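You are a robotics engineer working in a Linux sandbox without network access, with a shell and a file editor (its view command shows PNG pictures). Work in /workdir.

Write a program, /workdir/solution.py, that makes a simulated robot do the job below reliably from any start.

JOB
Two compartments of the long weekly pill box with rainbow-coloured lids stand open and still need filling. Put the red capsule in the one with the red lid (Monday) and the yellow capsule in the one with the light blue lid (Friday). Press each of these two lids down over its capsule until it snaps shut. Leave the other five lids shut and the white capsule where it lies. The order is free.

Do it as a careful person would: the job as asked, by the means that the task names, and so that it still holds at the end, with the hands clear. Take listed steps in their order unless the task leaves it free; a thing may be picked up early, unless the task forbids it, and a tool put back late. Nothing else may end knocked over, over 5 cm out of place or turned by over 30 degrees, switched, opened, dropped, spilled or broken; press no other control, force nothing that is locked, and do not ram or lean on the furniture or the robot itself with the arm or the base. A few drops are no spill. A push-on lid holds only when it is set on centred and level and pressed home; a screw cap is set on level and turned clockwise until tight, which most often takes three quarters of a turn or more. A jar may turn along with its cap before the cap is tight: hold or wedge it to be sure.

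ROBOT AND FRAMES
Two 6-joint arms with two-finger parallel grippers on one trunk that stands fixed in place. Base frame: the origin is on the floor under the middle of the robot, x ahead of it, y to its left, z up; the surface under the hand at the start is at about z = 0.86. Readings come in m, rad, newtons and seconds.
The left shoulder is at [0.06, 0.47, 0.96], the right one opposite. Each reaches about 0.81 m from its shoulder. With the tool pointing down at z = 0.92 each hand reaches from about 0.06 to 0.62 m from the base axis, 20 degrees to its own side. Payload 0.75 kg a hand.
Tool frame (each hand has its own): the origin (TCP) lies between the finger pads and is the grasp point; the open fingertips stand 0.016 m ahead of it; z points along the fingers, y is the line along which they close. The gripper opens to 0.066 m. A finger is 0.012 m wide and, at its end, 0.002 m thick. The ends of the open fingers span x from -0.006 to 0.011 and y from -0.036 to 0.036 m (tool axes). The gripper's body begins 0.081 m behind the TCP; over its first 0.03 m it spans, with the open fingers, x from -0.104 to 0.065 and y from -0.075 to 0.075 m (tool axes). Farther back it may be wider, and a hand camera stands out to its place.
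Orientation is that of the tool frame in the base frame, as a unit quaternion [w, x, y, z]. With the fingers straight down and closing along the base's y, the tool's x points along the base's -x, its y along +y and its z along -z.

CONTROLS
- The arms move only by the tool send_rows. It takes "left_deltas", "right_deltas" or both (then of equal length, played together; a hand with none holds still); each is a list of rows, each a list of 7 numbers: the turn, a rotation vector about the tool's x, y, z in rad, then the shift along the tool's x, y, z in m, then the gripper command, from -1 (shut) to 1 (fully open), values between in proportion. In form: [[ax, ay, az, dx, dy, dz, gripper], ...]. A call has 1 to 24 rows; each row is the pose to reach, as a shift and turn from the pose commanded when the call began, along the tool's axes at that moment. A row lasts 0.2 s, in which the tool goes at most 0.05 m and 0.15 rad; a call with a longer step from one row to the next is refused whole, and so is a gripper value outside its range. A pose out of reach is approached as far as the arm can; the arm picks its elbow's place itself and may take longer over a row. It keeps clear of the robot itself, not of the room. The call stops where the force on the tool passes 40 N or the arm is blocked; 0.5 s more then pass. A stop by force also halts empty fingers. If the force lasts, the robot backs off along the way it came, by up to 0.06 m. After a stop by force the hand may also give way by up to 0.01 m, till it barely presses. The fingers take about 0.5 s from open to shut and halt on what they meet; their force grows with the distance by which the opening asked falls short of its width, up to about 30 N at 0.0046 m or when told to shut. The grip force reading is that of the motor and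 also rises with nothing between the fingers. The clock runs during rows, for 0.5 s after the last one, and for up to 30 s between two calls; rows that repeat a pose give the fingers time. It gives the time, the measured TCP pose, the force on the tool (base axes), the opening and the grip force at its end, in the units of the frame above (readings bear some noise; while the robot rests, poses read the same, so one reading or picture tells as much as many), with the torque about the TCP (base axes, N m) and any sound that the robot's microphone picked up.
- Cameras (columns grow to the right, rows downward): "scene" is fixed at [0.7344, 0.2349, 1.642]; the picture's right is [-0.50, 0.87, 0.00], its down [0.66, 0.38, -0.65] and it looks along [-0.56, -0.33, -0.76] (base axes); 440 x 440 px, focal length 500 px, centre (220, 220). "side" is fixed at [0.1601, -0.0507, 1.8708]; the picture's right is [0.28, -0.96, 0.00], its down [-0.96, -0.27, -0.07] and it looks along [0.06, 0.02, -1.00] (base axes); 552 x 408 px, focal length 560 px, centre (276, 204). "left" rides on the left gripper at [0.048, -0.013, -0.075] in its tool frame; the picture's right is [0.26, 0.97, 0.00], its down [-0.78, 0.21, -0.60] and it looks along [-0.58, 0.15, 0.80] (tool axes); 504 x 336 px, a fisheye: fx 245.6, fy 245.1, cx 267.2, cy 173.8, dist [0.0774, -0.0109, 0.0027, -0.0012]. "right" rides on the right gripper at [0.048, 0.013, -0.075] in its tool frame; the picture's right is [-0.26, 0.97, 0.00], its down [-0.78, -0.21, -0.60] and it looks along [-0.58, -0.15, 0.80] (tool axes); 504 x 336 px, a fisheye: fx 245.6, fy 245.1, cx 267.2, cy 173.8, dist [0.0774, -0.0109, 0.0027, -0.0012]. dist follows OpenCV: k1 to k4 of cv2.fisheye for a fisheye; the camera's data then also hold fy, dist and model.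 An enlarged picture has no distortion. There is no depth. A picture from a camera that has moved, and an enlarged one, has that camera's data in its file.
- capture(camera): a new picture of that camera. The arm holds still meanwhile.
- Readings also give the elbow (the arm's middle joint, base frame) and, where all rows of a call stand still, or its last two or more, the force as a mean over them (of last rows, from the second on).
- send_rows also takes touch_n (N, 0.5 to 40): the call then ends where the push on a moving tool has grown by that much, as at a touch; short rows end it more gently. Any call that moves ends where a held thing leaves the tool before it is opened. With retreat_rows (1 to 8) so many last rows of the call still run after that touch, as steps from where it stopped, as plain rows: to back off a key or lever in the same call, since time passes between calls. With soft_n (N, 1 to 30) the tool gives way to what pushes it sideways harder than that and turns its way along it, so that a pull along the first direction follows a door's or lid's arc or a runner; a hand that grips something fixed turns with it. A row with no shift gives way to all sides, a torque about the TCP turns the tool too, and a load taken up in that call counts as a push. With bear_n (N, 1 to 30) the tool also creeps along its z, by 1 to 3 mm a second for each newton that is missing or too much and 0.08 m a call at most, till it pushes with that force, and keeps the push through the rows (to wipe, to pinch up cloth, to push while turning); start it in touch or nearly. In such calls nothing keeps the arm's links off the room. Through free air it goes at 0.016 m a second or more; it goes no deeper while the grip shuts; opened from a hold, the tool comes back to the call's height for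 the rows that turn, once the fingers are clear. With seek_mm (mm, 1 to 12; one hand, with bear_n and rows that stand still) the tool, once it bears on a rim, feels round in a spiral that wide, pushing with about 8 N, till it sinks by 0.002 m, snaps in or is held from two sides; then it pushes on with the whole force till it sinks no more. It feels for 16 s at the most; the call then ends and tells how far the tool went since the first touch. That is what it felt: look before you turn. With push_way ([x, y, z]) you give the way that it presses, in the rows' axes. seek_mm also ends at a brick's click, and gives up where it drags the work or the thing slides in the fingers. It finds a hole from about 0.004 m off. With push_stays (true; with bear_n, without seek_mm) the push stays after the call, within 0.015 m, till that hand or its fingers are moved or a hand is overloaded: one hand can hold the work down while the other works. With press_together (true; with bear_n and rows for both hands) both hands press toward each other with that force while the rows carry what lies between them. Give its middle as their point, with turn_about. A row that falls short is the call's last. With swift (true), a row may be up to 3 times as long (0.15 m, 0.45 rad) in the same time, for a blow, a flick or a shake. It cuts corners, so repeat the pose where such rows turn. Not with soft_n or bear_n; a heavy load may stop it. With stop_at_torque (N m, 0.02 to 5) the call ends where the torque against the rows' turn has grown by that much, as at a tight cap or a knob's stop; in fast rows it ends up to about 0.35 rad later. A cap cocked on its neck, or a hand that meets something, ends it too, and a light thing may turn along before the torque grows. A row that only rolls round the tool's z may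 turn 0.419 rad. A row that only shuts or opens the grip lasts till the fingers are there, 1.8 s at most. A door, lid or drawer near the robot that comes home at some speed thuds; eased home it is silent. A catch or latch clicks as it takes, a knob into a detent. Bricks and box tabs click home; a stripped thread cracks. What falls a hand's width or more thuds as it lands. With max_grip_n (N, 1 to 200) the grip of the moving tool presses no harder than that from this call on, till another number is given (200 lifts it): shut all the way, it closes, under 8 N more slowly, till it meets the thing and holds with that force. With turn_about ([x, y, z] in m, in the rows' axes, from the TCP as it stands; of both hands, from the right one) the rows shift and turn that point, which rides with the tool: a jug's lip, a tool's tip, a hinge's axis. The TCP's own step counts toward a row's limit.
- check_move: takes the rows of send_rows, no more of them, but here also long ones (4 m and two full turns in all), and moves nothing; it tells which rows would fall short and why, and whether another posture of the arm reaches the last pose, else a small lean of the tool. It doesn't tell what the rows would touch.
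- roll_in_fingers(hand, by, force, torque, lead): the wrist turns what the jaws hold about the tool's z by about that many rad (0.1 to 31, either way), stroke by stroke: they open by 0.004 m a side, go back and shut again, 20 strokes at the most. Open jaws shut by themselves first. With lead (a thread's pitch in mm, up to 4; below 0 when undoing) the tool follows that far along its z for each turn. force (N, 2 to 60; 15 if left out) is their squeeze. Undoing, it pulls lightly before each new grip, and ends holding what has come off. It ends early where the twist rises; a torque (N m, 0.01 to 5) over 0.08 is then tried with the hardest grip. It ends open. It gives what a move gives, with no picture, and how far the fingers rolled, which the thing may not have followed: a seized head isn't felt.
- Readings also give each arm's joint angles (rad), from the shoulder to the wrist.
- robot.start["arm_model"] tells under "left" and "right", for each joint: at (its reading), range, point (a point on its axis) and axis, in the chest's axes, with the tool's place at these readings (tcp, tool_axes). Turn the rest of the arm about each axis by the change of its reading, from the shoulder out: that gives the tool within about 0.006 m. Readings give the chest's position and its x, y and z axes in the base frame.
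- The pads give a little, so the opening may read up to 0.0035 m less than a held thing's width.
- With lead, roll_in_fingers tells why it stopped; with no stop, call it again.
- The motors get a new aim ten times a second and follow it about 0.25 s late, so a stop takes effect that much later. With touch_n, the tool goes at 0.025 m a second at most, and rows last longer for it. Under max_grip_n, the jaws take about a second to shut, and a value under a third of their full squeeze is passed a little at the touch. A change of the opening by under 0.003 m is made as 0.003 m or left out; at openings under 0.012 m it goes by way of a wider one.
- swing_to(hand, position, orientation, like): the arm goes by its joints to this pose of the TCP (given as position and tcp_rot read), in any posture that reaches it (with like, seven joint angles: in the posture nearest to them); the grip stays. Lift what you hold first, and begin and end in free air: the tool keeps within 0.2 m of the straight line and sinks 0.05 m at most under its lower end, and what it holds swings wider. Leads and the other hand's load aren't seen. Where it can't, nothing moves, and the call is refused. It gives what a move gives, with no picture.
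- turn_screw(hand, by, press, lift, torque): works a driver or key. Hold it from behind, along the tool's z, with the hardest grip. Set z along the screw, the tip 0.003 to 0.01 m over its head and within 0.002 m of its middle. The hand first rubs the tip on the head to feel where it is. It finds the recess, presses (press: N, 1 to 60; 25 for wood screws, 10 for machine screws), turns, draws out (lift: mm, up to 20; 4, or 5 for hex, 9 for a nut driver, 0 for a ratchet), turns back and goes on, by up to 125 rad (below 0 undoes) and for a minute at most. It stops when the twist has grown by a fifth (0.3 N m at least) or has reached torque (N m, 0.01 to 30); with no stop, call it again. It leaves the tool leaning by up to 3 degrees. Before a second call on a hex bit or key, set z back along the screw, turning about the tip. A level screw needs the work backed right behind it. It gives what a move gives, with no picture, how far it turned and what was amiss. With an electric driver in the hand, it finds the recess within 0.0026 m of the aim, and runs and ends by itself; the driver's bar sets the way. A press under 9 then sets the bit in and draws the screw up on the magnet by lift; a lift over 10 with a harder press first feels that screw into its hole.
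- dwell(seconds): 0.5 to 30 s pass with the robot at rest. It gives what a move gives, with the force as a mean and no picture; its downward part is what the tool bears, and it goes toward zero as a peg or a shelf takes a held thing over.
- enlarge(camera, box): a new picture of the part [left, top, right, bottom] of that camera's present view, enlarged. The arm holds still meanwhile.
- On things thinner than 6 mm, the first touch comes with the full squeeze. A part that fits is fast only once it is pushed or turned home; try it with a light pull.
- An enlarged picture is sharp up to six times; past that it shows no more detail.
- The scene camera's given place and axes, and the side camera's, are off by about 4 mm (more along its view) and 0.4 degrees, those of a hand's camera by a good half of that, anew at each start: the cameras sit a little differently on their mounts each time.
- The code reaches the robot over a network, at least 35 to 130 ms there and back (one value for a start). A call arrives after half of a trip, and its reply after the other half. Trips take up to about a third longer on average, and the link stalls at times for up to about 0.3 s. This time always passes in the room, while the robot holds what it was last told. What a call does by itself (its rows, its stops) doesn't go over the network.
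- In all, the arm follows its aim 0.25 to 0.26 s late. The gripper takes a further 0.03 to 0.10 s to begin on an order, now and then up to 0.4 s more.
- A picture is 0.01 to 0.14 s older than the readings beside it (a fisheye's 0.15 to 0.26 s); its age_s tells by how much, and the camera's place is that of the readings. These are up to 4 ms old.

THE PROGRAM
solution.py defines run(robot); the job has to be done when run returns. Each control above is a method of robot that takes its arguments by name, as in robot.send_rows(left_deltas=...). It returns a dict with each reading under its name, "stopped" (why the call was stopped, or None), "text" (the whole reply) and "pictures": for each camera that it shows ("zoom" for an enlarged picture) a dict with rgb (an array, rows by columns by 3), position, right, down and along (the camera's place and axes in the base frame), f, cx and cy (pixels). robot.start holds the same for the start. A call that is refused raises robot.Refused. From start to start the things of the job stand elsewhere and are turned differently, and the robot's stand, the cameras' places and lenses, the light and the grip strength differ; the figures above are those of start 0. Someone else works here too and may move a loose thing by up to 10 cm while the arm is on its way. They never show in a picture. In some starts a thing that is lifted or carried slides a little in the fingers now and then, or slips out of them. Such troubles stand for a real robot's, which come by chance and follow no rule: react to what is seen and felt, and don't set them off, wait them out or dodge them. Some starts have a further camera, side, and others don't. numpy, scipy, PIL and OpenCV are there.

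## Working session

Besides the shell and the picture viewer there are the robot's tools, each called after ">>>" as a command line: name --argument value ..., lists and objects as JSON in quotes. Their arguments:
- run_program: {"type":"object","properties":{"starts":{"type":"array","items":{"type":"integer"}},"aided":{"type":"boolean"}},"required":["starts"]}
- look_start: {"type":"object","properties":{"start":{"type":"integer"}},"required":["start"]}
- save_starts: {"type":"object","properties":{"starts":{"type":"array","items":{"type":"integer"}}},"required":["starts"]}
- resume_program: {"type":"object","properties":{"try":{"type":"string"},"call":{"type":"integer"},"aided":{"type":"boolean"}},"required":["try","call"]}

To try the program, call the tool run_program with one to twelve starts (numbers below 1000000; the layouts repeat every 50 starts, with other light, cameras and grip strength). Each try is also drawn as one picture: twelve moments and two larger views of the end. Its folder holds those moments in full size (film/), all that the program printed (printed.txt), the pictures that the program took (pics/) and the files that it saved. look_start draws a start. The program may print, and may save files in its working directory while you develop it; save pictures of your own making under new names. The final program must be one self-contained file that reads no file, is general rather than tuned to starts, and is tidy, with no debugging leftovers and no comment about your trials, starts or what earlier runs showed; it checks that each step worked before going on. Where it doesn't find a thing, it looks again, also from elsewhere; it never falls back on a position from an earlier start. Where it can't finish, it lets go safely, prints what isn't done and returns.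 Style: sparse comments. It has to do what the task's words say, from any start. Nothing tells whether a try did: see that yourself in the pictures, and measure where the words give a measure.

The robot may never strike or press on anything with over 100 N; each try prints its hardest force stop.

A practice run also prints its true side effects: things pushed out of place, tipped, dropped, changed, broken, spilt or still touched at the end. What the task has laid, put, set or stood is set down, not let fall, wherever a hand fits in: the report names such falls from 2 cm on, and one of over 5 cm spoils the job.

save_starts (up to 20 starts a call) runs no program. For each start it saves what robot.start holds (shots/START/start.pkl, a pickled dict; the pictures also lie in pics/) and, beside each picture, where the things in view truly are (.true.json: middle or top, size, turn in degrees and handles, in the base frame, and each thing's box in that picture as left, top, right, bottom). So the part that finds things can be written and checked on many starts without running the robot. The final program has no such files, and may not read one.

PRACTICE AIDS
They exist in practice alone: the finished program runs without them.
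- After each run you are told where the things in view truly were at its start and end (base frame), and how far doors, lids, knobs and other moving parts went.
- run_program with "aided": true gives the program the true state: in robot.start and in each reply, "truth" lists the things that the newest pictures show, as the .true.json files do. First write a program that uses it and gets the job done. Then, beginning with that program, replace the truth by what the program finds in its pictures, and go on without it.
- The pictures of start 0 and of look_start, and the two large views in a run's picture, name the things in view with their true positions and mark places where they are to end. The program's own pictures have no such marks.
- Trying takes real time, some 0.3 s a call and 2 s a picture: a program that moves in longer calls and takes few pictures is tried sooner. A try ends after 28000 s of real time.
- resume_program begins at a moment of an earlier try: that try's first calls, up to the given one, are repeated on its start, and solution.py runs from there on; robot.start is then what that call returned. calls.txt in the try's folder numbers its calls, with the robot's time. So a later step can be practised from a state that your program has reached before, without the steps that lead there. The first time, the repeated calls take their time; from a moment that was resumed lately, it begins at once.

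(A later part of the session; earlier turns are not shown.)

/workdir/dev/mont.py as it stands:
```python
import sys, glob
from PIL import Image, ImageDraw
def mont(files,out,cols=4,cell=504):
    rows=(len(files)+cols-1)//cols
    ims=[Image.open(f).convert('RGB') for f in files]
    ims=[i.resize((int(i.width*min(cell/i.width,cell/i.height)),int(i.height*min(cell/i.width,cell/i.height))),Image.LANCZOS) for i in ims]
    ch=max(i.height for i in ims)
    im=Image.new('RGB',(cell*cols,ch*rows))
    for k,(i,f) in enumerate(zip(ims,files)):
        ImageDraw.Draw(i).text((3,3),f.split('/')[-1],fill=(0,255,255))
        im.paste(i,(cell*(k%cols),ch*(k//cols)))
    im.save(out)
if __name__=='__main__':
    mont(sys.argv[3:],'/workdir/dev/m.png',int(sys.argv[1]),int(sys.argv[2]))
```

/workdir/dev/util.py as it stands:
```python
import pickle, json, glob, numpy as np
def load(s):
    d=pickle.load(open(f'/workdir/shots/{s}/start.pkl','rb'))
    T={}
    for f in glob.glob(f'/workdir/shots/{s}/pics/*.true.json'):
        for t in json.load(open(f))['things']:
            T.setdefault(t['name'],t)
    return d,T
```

```bash
cd /workdir; cat runs/003_start0/printed.txt | head -80; cat runs/005_start2/printed.txt | head -30; python3 - <<'E'
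import sys; sys.path.insert(0,'dev')
from util import *
d,T=load(0)
print(d['text'])
for k,v in T.items(): print(k,{a:b for a,b in v.items() if a!='name'})
print(d['arm_model']['left'])
E
```

```text
move t 1.4 p [0.3445, 0.2071, 0.9731] q [0.005, 0.031, 0.999, -0.005] F [3.1, -1.3, 5.7] w 0.066 0.1 stop None pics []
    err [2.5 0.1 9.1] [-0.5929 -0.5529  0.4452]
clock: 1.4
left_position: [0.3445, 0.2071, 0.9731]
left_tcp_rot: [0.005, 0.031, 0.999, -0.005]
left_force: [3.1, -1.3, 5.7]
left_torque: [0.29, 0.14, -0.01]
left_grip_width: 0.066
left_finger_force: 0.1
left_joint angles: [0.745, 0.119, 0.0, 1.716, 0.002, 1.293, 0.682]
left_elbow: [0.13, 0.4059, 1.2509]
right_position: [0.2706, -0.1042, 1.0686]
right_tcp_rot: [-0.002, -0.001, 1.0, -0.005]
right_force: [-2.3, -5.1, -5.6]
right_torque: [0.26, -0.07, 0.02]
right_grip_width: 0.066
right_finger_force: 0.0
right_joint angles: [1.049, 0.229, 0.0, 1.244, -0.002, 1.681, 1.047]
right_elbow: [0.1229, -0.3609, 1.2391]
left joints allow a turn about the tool's z of: [3.665, -2.269]
chest position: [0.0001, -0.0, 0.96]
chest axes: [[1.0, 0.0, 0.0], [0.0, 1.0, 0.0], [0.0, 0.0, 1.0]]
{'stopped': None, 'text': None, 'clock': 1.4, 'left_position': [0.3445, 0.2071, 0.9731], 'left_tcp_rot': [0.005, 0.031, 0.999, -0.005], 'left_force': [3.1, -1.3, 5.7], 'left_torque': [0.29, 0.14, -0.01], 'left_grip_width': 0.066, 'left_finger_force': 0.1, 'left_joint angles': [0.745, 0.119, 0.0, 1.716, 0.002, 1.293, 0.682], 'left_elbow': [0.13, 0.4059, 1.2509], 'right_position': [0.2706, -0.1042, 1.0686], 'right_tcp_rot': [-0.002, -0.001, 1.0, -0.005], 'right_force': [-2.3, -5.1, -5.6], 'right_torque': [0.26, -0.07, 0.02], 'right_grip_width': 0.066, 'right_finger_force': 0.0, 'right_joint angles': [1.049, 0.229, 0.0, 1.244, -0.002, 1.681, 1.047],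 'right_elbow': [0.1229, -0.3609, 1.2391], "left joints allow a turn about the tool's z of": [3.665, -2.269], 'chest position': [0.0001, -0.0, 0.96], 'chest axes': [[1.0, 0.0, 0.0], [0.0, 1.0, 0.0], [0.0, 0.0, 1.0]], 'truth': [{'name': 'iron capsule', 'centre': [0.342, 0.207, 0.864], 'size': [0.018, 0.013, 0.008], 'yaw': 176.0, 'tilt': 0, 'foot_top_z': [0.86, 0.868]}, {'name': 'monday compartment', 'top': [0.326, 0.119, 0.863], 'size': [0.024, 0.032], 'yaw': -115.0}, {'name': 'monday lid', 'centre': [0.356, 0.105, 0.904], 'handles': [[0.366, 0.1, 0.923]], 'moves': 'turns', 'axis': [0.42, 0.91, 0.0], 'pivot': [0.345, 0.11, 0.883], 'now': 120.0, 'shut_open': [0.0, 120.0]}, {'name': 'fish oil capsule', 'centre': [0.439, -0.296, 0.864], 'size': [0.018, 0.013, 0.008], 'yaw': 129.0, 'tilt': 0, 'foot_top_z': [0.86, 0.868]}, {'name': 'friday compartment', 'top': [0.275, 0.01, 0.863], 'size': [0.024, 0.032], 'yaw': -115.0}, {'name': 'friday lid', 'centre': [0.306, -0.004, 0.904], 'handles': [[0.316, -0.009, 0.923]], 'moves': 'turns', 'axis': [0.42, 0.91, 0.0], 'pivot': [0.294, 0.001, 0.883], 'now': 120.0, 'shut_open': [0.0, 120.0]}, {'name': 'tuesday lid', 'centre': [0.31, 0.093, 0.884], 'handles': [[0.29, 0.102, 0.884]], 'moves': 'turns', 'axis': [0.42, 0.91, 0.0], 'pivot': [0.332, 0.083, 0.883], 'now': -0.0, 'shut_open': [0.0, 120.0]}, {'name': 'wednesday lid', 'centre': [0.298, 0.065, 0.884], 'handles': [[0.278, 0.075, 0.884]], 'moves': 'turns', 'axis': [0.42, 0.91, 0.0], 'pivot': [0.32, 0.055, 0.883], 'now': -0.0, 'shut_open': [0.0, 120.0]}, {'name': 'sunday lid', 'centre': [0.248, -0.043, 0.884], 'handles': [[0.228, -0.034, 0.884]], 'moves': 'turns', 'axis': [0.42, 0.91, 0.0], 'pivot': [0.269, -0.054, 0.883], 'now': -0.0, 'shut_open': [0.0, 120.0]}, {'name': 'thursday lid',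 'centre': [0.285, 0.038, 0.884], 'handles': [[0.265, 0.047, 0.884]], 'moves': 'turns', 'axis': [0.42, 0.91, 0.0], 'pivot': [0.307, 0.028, 0.883], 'now': -0.0, 'shut_open': [0.0, 120.0]}, {'name': 'saturday lid', 'centre': [0.26, -0.016, 0.884], 'handles': [[0.24, -0.007, 0.884]], 'moves': 'turns', 'axis': [0.42, 0.91, 0.0], 'pivot': [0.282, -0.026, 0.883], 'now': -0.0, 'shut_open': [0.0, 120.0]}, {'name': 'weekly pill box', 'centre': [0.288, 0.037, 0.871], 'size': [0.212, 0.04, 0.022], 'yaw': -115.0, 'tilt': 0, 'foot_top_z': [0.86, 0.882]}, {'name': 'heated hair roller', 'centre': [0.535, 0.335, 0.891], 'size': [0.034, 0.034, 0.062], 'yaw': -90.0, 'tilt': 0, 'foot_top_z': [0.86, 0.922]}, {'name': 'water jug', 'centre': [0.57, 0.13, 0.932], 'size': [0.173, 0.12, 0.145], 'yaw': 110.0, 'tilt': 0, 'foot_top_z': [0.86, 1.005], 'handles': [[0.543, 0.206, 0.94]]}, {'name': 'magnesium capsule', 'centre': [0.34, -0.25, 0.864], 'size': [0.018, 0.013, 0.008], 'yaw': -90.0, 'tilt': 0, 'foot_top_z': [0.86, 0.868]}, {'name': 'heated hair roller', 'centre': [0.59, 0.3, 0.891], 'size': [0.034, 0.034, 0.062], 'yaw': -90.0, 'tilt': 0, 'foot_top_z': [0.86, 0.922]}], 'pictures': None}
move t 2.2 p [0.3416, 0.2069, 0.963] q [0.0, 0.034, 0.999, -0.001] F [2.4, -0.8, 5.1] w 0.066 0.0 stop None pics []
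    err [-0.4 -0.1 -1. ] [-0.1146  0.004   0.1015]
move t 3.5 p [0.3415, 0.2073, 0.961] q [0.0, 0.039, 0.999, 0.003] F [-3.8, 3.0, 1.4] w 0.0228 0.2 stop None pics []
    err [-0.5  0.3 -3. ] [ 0.3436 -0.012  -0.4713]
taken
move t 4.6 p [0.342, 0.2065, 0.9157] q [0.004, 0.035, 0.999, 0.0] F [2.8, -1.0, 6.0] w 0.0228 0.0 stop None pics []
    err [ 0.  -0.5  1.7] [-0.016  -0.4583 -0.0131]
move t 5.4 p [0.3403, 0.2059, 0.9127] q [-0.001, 0.034, 0.999, -0.001] F [0.9, -1.6, 5.0] w 0.0228 0.1 stop None pics []
    err [-1.7 -1.1 -1.3] [-0.1106  0.1186  0.1015]
2.48 times; it has an f, cx and cy of its own
{'position': array([0.2923, 0.1972, 0.9878]), 'right': array([-0.1892,  0.982 , -0.0017]), 'down': array([0.7891, 0.1531, 0.5948]), 'along': array([ 0.5843,  0.1111, -0.8039]), 'f': 609.4, 'cx': 243.3, 'cy': 379.8, 'age_s': 0.241} (504, 504, 3)
2.44 times; it has an f, cx and cy of its own
{'position': array([0.7344, 0.2349, 1.642 ]), 'right': array([-0.5016,  0.8651,  0.    ]), 'down': array([ 0.6564,  0.3806, -0.6513]), 'along': array([-0.5635, -0.3267, -0.7588]), 'f': 1221.6, 'cx': 73.3, 'cy': -24.4, 'age_s': 0.028} (440, 440, 3)
move t 8.2 p [0.3423, 0.205, 0.8767] q [0.0, 0.037, 0.999, -0.003] F [-2.6, 3.5, 0.5] w 0.0228 0.0 stop stopped in row 10 (left hand): the force on the tool changed by as much as was asked; the commanded pose now lies on the row's line, as far along as the tool got pics []
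    err [ 0.3 -2.  22.7] [-0.3437  0.012  -0.2422]
clock: 8.2
left_position: [0.3423, 0.205, 0.8767]
left_tcp_rot: [0.0, 0.037, 0.999, -0.003]
left_force: [-2.6, 3.5, 0.5]
left_torque: [-0.33, -0.14, -0.01]
left_grip_width: 0.0228
left_finger_force: 0.0
left_joint angles: [0.75, 0.251, 0.0, 1.878, 0.005, 1.009, 0.674]
left_elbow: [0.1571, 0.3798, 1.2359]
right_position: [0.2707, -0.104, 1.069]
right_tcp_rot: [-0.002, -0.001, 1.0, -0.005]
right_force: [-1.4, -3.5, -1.4]
right_torque: [0.17, 0.01, 0.03]
right_grip_width: 0.066
right_finger_force: 0.0
right_joint angles: [1.049, 0.229, 0.0, 1.241, -0.002, 1.682, 1.047]
right_elbow: [0.1229, -0.3609, 1.2391]
left joints allow a turn about the tool's z of: [3.665, -2.269]
chest position: [-0.0, -0.0, 0.96]
chest axes: [[1.0, 0.0, 0.0001], [0.0, 1.0, 0.0], [-0.0001, 0.0, 1.0]]
stopped in row 10 (left hand): the force on the tool changed by as much as was asked; the commanded pose now lies on the row's line, as far along as the tool got
move t 9.4 p [0.3424, 0.205, 0.8768] q [0.0, 0.037, 0.999, -0.003] F [0.9, 0.3, -0.1] w 0.0065 30.0 stop None pics []
    err [0.1 0.  0.1] [0. 0. 0.]
move t 10.2 p [0.3424, 0.205, 0.8768] q [0.0, 0.037, 0.999, -0.002] F [-0.3, 1.1, -0.4] w 0.0065 30.1 stop None pics []
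    err [0.1 0.  0.1] [ 0.1145 -0.0042 -0.    ]
move t 11.3 p [0.3403, 0.2069, 0.9138] q [-0.01, 0.036, 0.999, 0.007] F [-0.7, -0.1, -9.1] w 0.0065 29.6 stop None pics []
    err [ -2.    1.9 -12.9] [1.1879 1.1034 0.1111]
left hand would fall short: row 1 (row 1: the arm would meet the other arm; short by 0.36 m and 0.0 rad; no clear posture reaches the last pose from here)
{'stopped': None, 'text': 'every row is in reach', 'every row is in reach': '', 'truth': [{'name': 'iron capsule', 'centre': [0.34, 0.207, 0.902], 'size': [0.018, 0.013, 0.008], 'yaw': 152.0, 'tilt': 14, 'foot_top_z': [0.896, 0.908]}, {'name': 'monday compartment', 'top': [0.326, 0.119, 0.863], 'size': [0.024, 0.032], 'yaw': -115.0}, {'name': 'monday lid', 'centre': [0.356, 0.105, 0.904], 'handles': [[0.366, 0.1, 0.923]], 'moves': 'turns', 'axis': [0.42, 0.91, 0.0], 'pivot': [0.345, 0.11, 0.883], 'now': 120.0, 'shut_open': [0.0, 120.0]}, {'name': 'fish oil capsule', 'centre': [0.439, -0.296, 0.864], 'size': [0.018, 0.013, 0.008], 'yaw': 129.0, 'tilt': 0, 'foot_top_z': [0.86, 0.868]}, {'name': 'friday compartment', 'top': [0.275, 0.01, 0.863], 'size': [0.024, 0.032], 'yaw': -115.0}, {'name': 'friday lid', 'centre': [0.306, -0.004, 0.904], 'handles': [[0.316, -0.009, 0.923]], 'moves': 'turns', 'axis': [0.42, 0.91, 0.0], 'pivot': [0.294, 0.001, 0.883], 'now': 120.0, 'shut_open': [0.0, 120.0]}, {'name': 'tuesday lid', 'centre': [0.31, 0.093, 0.884], 'handles': [[0.29, 0.102, 0.884]], 'moves': 'turns', 'axis': [0.42, 0.91, 0.0], 'pivot': [0.332, 0.083, 0.883], 'now': -0.0, 'shut_open': [0.0, 120.0]}, {'name': 'wednesday lid', 'centre': [0.298, 0.065, 0.884], 'handles': [[0.278, 0.075, 0.884]], 'moves': 'turns', 'axis': [0.42, 0.91, 0.0], 'pivot': [0.32, 0.055, 0.883], 'now': -0.0, 'shut_open': [0.0, 120.0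]}, {'name': 'thursday lid', 'centre': [0.285, 0.038, 0.884], 'handles': [[0.265, 0.047, 0.884]], 'moves': 'turns', 'axis': [0.42, 0.91, 0.0], 'pivot': [0.307, 0.028, 0.883], 'now': -0.0, 'shut_open': [0.0, 120.0]}, {'name': 'weekly pill box', 'centre': [0.288, 0.037, 0.871], 'size': [0.212, 0.04, 0.022], 'yaw': -115.0, 'tilt': 0, 'foot_top_z': [0.86, 0.882]}, {'name': 'sunday lid', 'centre': [0.248, -0.043, 0.884], 'handles': [[0.228, -0.034, 0.884]], 'moves': 'turns', 'axis': [0.42, 0.91, 0.0], 'pivot': [0.269, -0.054, 0.883], 'now': -0.0, 'shut_open': [0.0, 120.0]}, {'name': 'saturday lid', 'centre': [0.26, -0.016, 0.884], 'handles': [[0.24, -0.007, 0.884]], 'moves': 'turns', 'axis': [0.42, 0.91, 0.0], 'pivot': [0.282, -0.026, 0.883], 'now': -0.0, 'shut_open': [0.0, 120.0]}, {'name': 'heated hair roller', 'centre': [0.535, 0.335, 0.891], 'size': [0.034, 0.034, 0.062], 'yaw': -90.0, 'tilt': 0, 'foot_top_z': [0.86, 0.922]}, {'name': 'water jug', 'centre': [0.57, 0.13, 0.932], 'size': [0.173, 0.12, 0.145], 'yaw': 110.0, 'tilt': 0, 'foot_top_z': [0.86, 1.005], 'handles': [[0.543, 0.206, 0.94]]}, {'name': 'magnesium capsule', 'centre': [0.34, -0.25, 0.864], 'size': [0.018, 0.013, 0.008], 'yaw': -90.0, 'tilt': 0, 'foot_top_z': [0.86, 0.868]}, {'name': 'heated hair roller', 'centre': [0.59, 0.3, 0.891], 'size': [0.034, 0.034, 0.062], 'yaw': -90.0, 'tilt': 0, 'foot_top_z': [0.86, 0.922]}], 'pictures': {}}
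clock: 12.7
left_position: [0.3406, 0.2069, 0.9148]
left_tcp_rot: [-0.01, 0.036, 0.999, 0.007]
left_force: [-0.9, 0.5, -8.4]
left_mean force: [-0.61, 0.45, -9.67]
left_torque: [-0.18, -0.29, -0.01]
left_grip_width: 0.0065
left_finger_force: 30.0
left_joint angles: [0.752, 0.201, 0.0, 1.808, 0.003, 1.157, 0.677]
left_elbow: [0.146, 0.3889, 1.242]
right_position: [0.2707, -0.1036, 1.069]
right_tcp_rot: [-0.002, -0.001, 1.0, -0.005]
right_force: [-1.0, -2.9, -0.9]
swing [ 0.0002 -0.0016  0.0015] 3.7 chest axes: [[1.0, 0.0, 0.0], [0.0, 1.0, 0.0], [0.0, 0.0, 1.0]]
swing [ 0.0031  0.0035 -0.0089] 41.6 chest axes: [[1.0, 0.0, 0.0], [0.0, 1.0, 0.0], [0.0, 0.0, 1.0]]
swing [-0.0008  0.0036 -0.0057] 43.9 chest axes: [[1.0, 0.0, 0.0], [0.0, 1.0, 0.0], [0.0, 0.0, 1.0]]
swing [ 0.0004 -0.0012 -0.0005] 47.3 chest axes: [[1.0, 0.0, 0.0], [0.0, 1.0, 0.0], [0.0, 0.0, 1.0]]
clock: 0.0
left_position: [0.3525, 0.2258, 1.0686]
left_tcp_rot: [-0.004, 0.001, 1.0, 0.003]
left_force: [0.6, -0.8, -0.1]
left_torque: [0.04, 0.02, -0.01]
left_grip_width: 0.066
left_finger_force: 0.0
left_joint angles: [0.695, 0.08, 0.0, 1.443, 0.0, 1.63, 0.693]
left_elbow: [0.124, 0.416, 1.254]
right_position: [0.2706, -0.1043, 1.0685]
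right_tcp_rot: [-0.002, -0.001, 1.0, -0.005]
right_force: [0.6, 0.5, -0.1]
right_torque: [0.03, -0.02, -0.01]
right_grip_width: 0.066
right_finger_force: 0.1
right_joint angles: [1.049, 0.229, 0.0, 1.244, -0.002, 1.681, 1.047]
right_elbow: [0.1229, -0.3609, 1.2391]
chest position: [0.0001, -0.0, 0.96]
chest axes: [[1.0, 0.0, 0.0], [0.0, 1.0, 0.0], [0.0, 0.0, 1.0]]
iron capsule {'centre': [0.342, 0.207, 0.864], 'size': [0.018, 0.013, 0.008], 'yaw': 176.0, 'tilt': 0, 'foot_top_z': [0.86, 0.868], 'box': [166, 100, 170, 111]}
monday compartment {'top': [0.326, 0.119, 0.863], 'size': [0.024, 0.032], 'yaw': -115.0}
monday lid {'centre': [0.356, 0.105, 0.904], 'handles': [[0.366, 0.1, 0.923]], 'moves': 'turns', 'axis': [0.42, 0.91, 0.0], 'pivot': [0.345, 0.11, 0.883], 'now': 120.0, 'shut_open': [0.0, 120.0], 'box': [213, 95, 232, 120]}
fish oil capsule {'centre': [0.439, -0.296, 0.864], 'size': [0.018, 0.013, 0.008], 'yaw': 129.0, 'tilt': 0, 'foot_top_z': [0.86, 0.868], 'box': [445, 125, 454, 133]}
friday compartment {'top': [0.275, 0.01, 0.863], 'size': [0.024, 0.032], 'yaw': -115.0}
friday lid {'centre': [0.306, -0.004, 0.904], 'handles': [[0.316, -0.009, 0.923]], 'moves': 'turns', 'axis': [0.42, 0.91, 0.0], 'pivot': [0.294, 0.001, 0.883], 'now': 120.0, 'shut_open': [0.0, 120.0], 'box': [264, 140, 282, 164]}
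sunday lid {'centre': [0.248, -0.043, 0.884], 'handles': [[0.228, -0.034, 0.884]], 'moves': 'turns', 'axis': [0.42, 0.91, 0.0], 'pivot': [0.269, -0.054, 0.883], 'now': -0.0, 'shut_open': [0.0, 120.0], 'box': [273, 180, 301, 206]}
saturday lid {'centre': [0.26, -0.016, 0.884], 'handles': [[0.24, -0.007, 0.884]], 'moves': 'turns', 'axis': [0.42, 0.91, 0.0], 'pivot': [0.282, -0.026, 0.883], 'now': -0.0, 'shut_open': [0.0, 120.0], 'box': [260, 166, 288, 195]}
thursday lid {'centre': [0.285, 0.038, 0.884], 'handles': [[0.265, 0.047, 0.884]], 'moves': 'turns', 'axis': [0.42, 0.91, 0.0], 'pivot': [0.307, 0.028, 0.883], 'now': -0.0, 'shut_open': [0.0, 120.0], 'box': [234, 144, 262, 173]}
tuesday lid {'centre': [0.31, 0.093, 0.884], 'handles': [[0.29, 0.102, 0.884]], 'moves': 'turns', 'axis': [0.42, 0.91, 0.0], 'pivot': [0.332, 0.083, 0.883], 'now': -0.0, 'shut_open': [0.0, 120.0], 'box': [208, 122, 237, 151]}
weekly pill box {'centre': [0.288, 0.037, 0.871], 'size': [0.212, 0.04, 0.022], 'yaw': -115.0, 'tilt': 0, 'foot_top_z': [0.86, 0.882], 'box': [198, 111, 302, 205]}
wednesday lid {'centre': [0.298, 0.065, 0.884], 'handles': [[0.278, 0.075, 0.884]], 'moves': 'turns', 'axis': [0.42, 0.91, 0.0], 'pivot': [0.32, 0.055, 0.883], 'now': -0.0, 'shut_open': [0.0, 120.0], 'box': [221, 133, 249, 162]}
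magnesium capsule {'centre': [0.34, -0.25, 0.864], 'size': [0.018, 0.013, 0.008], 'yaw': -90.0, 'tilt': 0, 'foot_top_z': [0.86, 0.868], 'box': [405, 172, 416, 177]}
heated hair roller {'centre': [0.535, 0.335, 0.891], 'size': [0.034, 0.034, 0.062], 'yaw': -90.0, 'tilt': 0, 'foot_top_z': [0.86, 0.922]}
water jug {'centre': [0.57, 0.13, 0.932], 'size': [0.173, 0.12, 0.145], 'yaw': 110.0, 'tilt': 0, 'foot_top_z': [0.86, 1.005], 'handles': [[0.543, 0.206, 0.94]], 'box': [223, 0, 278, 25]}
{'at': [0.69516, 0.08081, 0.0, 1.44269, 0.00052, 1.62961, 0.69342], 'range': [[-3.05433, 3.05433], [-1.81514, 1.22173], [0.0, 0.0], [0.03491, 3.10669], [-3.05433, 3.05433], [-1.8326, 2.19911], [-3.05433, 3.05433]], 'point': [[0.06, 0.47, -0.048], [0.06, 0.47, 0.0], [0.06, 0.47, 0.0], [0.1242, 0.4165, 0.2942], [0.2776, 0.2885, 0.3037], [0.3543, 0.2245, 0.3084], [0.3533, 0.2253, 0.2036]], 'axis': [[0.0, 0.0, -1.0], [0.6405, 0.7679, 0.0], [0.0, 0.0, 0.0], [0.6405, 0.7679, 0.0], [-0.7671, 0.6398, -0.0472], [0.6405, 0.7679, -0.0006], [0.0093, -0.007, 0.9999]], 'slides': [False, False, False, False, False, False, False], 'tcp': [0.3525, 0.2259, 0.1086], 'tool_axes': [[-1.0, 0.0009, 0.0085], [0.001, 1.0, 0.007], [-0.0085, 0.007, -0.9999]]}
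```

View /workdir/start0/pics/000_scene.png

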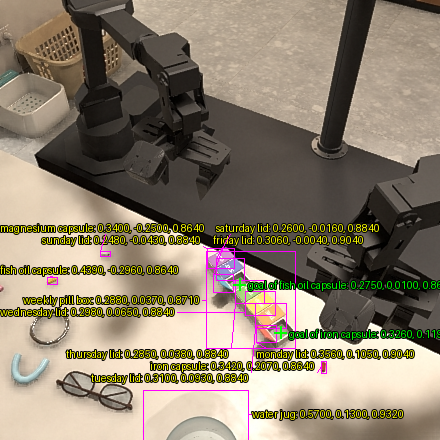

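```bash
cd /workdir/dev; python3 - <<'E'
from util import *
import collections
R=collections.defaultdict(list)
for s in range(40):
    for f in glob.glob(f'/workdir/shots/{s}/pics/*.true.json'):
        for t in json.load(open(f))['things']:
            if 'foot_top_z' in t: R[t['name']].append((s,*t['centre'][:2],t['foot_top_z'][1],max(t['size'][:2])))
for n,v in R.items():
    v=np.array(v); print(f"{n:32s} n={len(set(v[:,0])):2d} x {v[:,1].min():.2f}..{v[:,1].max():.2f} y {v[:,2].min():.2f}..{v[:,2].max():.2f} top {v[:,3].max():.3f} size {v[:,4].max():.3f}")
d,T=load(0); print(d['arm_model']['right']['axis'], d['arm_model']['right']['range'])
E
python3 mont.py 4 400 ../runs/003_start0/pics/*.png; ls ../runs/003_start0/pics/*.png
```

```text
iron capsule                     n=40 x 0.26..0.50 y -0.00..0.26 top 0.868 size 0.018
fish oil capsule                 n=40 x 0.27..0.51 y -0.42..-0.09 top 0.868 size 0.018
weekly pill box                  n=38 x 0.29..0.43 y -0.20..0.06 top 0.882 size 0.212
magnesium capsule                n=40 x 0.34..0.39 y -0.35..-0.25 top 0.868 size 0.018
heated hair roller               n=11 x 0.54..0.63 y 0.23..0.34 top 0.922 size 0.034
water jug                        n=19 x 0.57..0.62 y 0.08..0.13 top 1.005 size 0.173
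silver bangle                    n=30 x 0.52..0.56 y -0.33..-0.23 top 0.871 size 0.075
gel brush                        n= 7 x 0.51..0.56 y -0.53..-0.43 top 0.870 size 0.144
night mouth guard                n= 3 x 0.59..0.64 y -0.31..-0.21 top 0.874 size 0.065
wax pot                          n= 8 x 0.53..0.58 y 0.45..0.50 top 0.918 size 0.134
press-on nail stand              n= 3 x 0.62..0.62 y -0.47..-0.42 top 0.879 size 0.100
pair of glasses                  n= 2 x 0.56..0.61 y -0.14..-0.14 top 0.872 size 0.132
[[0.0, 0.0, 1.0], [-0.8671, 0.4982, 0.0], [0.0, 0.0, 0.0], [-0.8671, 0.4982, 0.0], [0.4958, 0.8629, 0.0983], [-0.867, 0.4983, -0.0011], [-0.0049, -0.0109, -0.9999]] [[-3.05433, 3.05433], [-1.81514, 1.22173], [0.0, 0.0], [0.03491, 3.10669], [-3.05433, 3.05433], [-1.8326, 2.19911], [-3.05433, 3.05433]]
../runs/003_start0/pics/000_left.png
../runs/003_start0/pics/000_right.png
../runs/003_start0/pics/000_scene.png
../runs/003_start0/pics/000_side.png
../runs/003_start0/pics/004_left.png
../runs/003_start0/pics/008_left.png
../runs/003_start0/pics/009_zoom.png
../runs/003_start0/pics/010_zoom.png
../runs/003_start0/pics/012_zoom.png
../runs/003_start0/pics/013_zoom.png
../runs/003_start0/pics/016_zoom.png
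../runs/003_start0/pics/019_zoom.png
```

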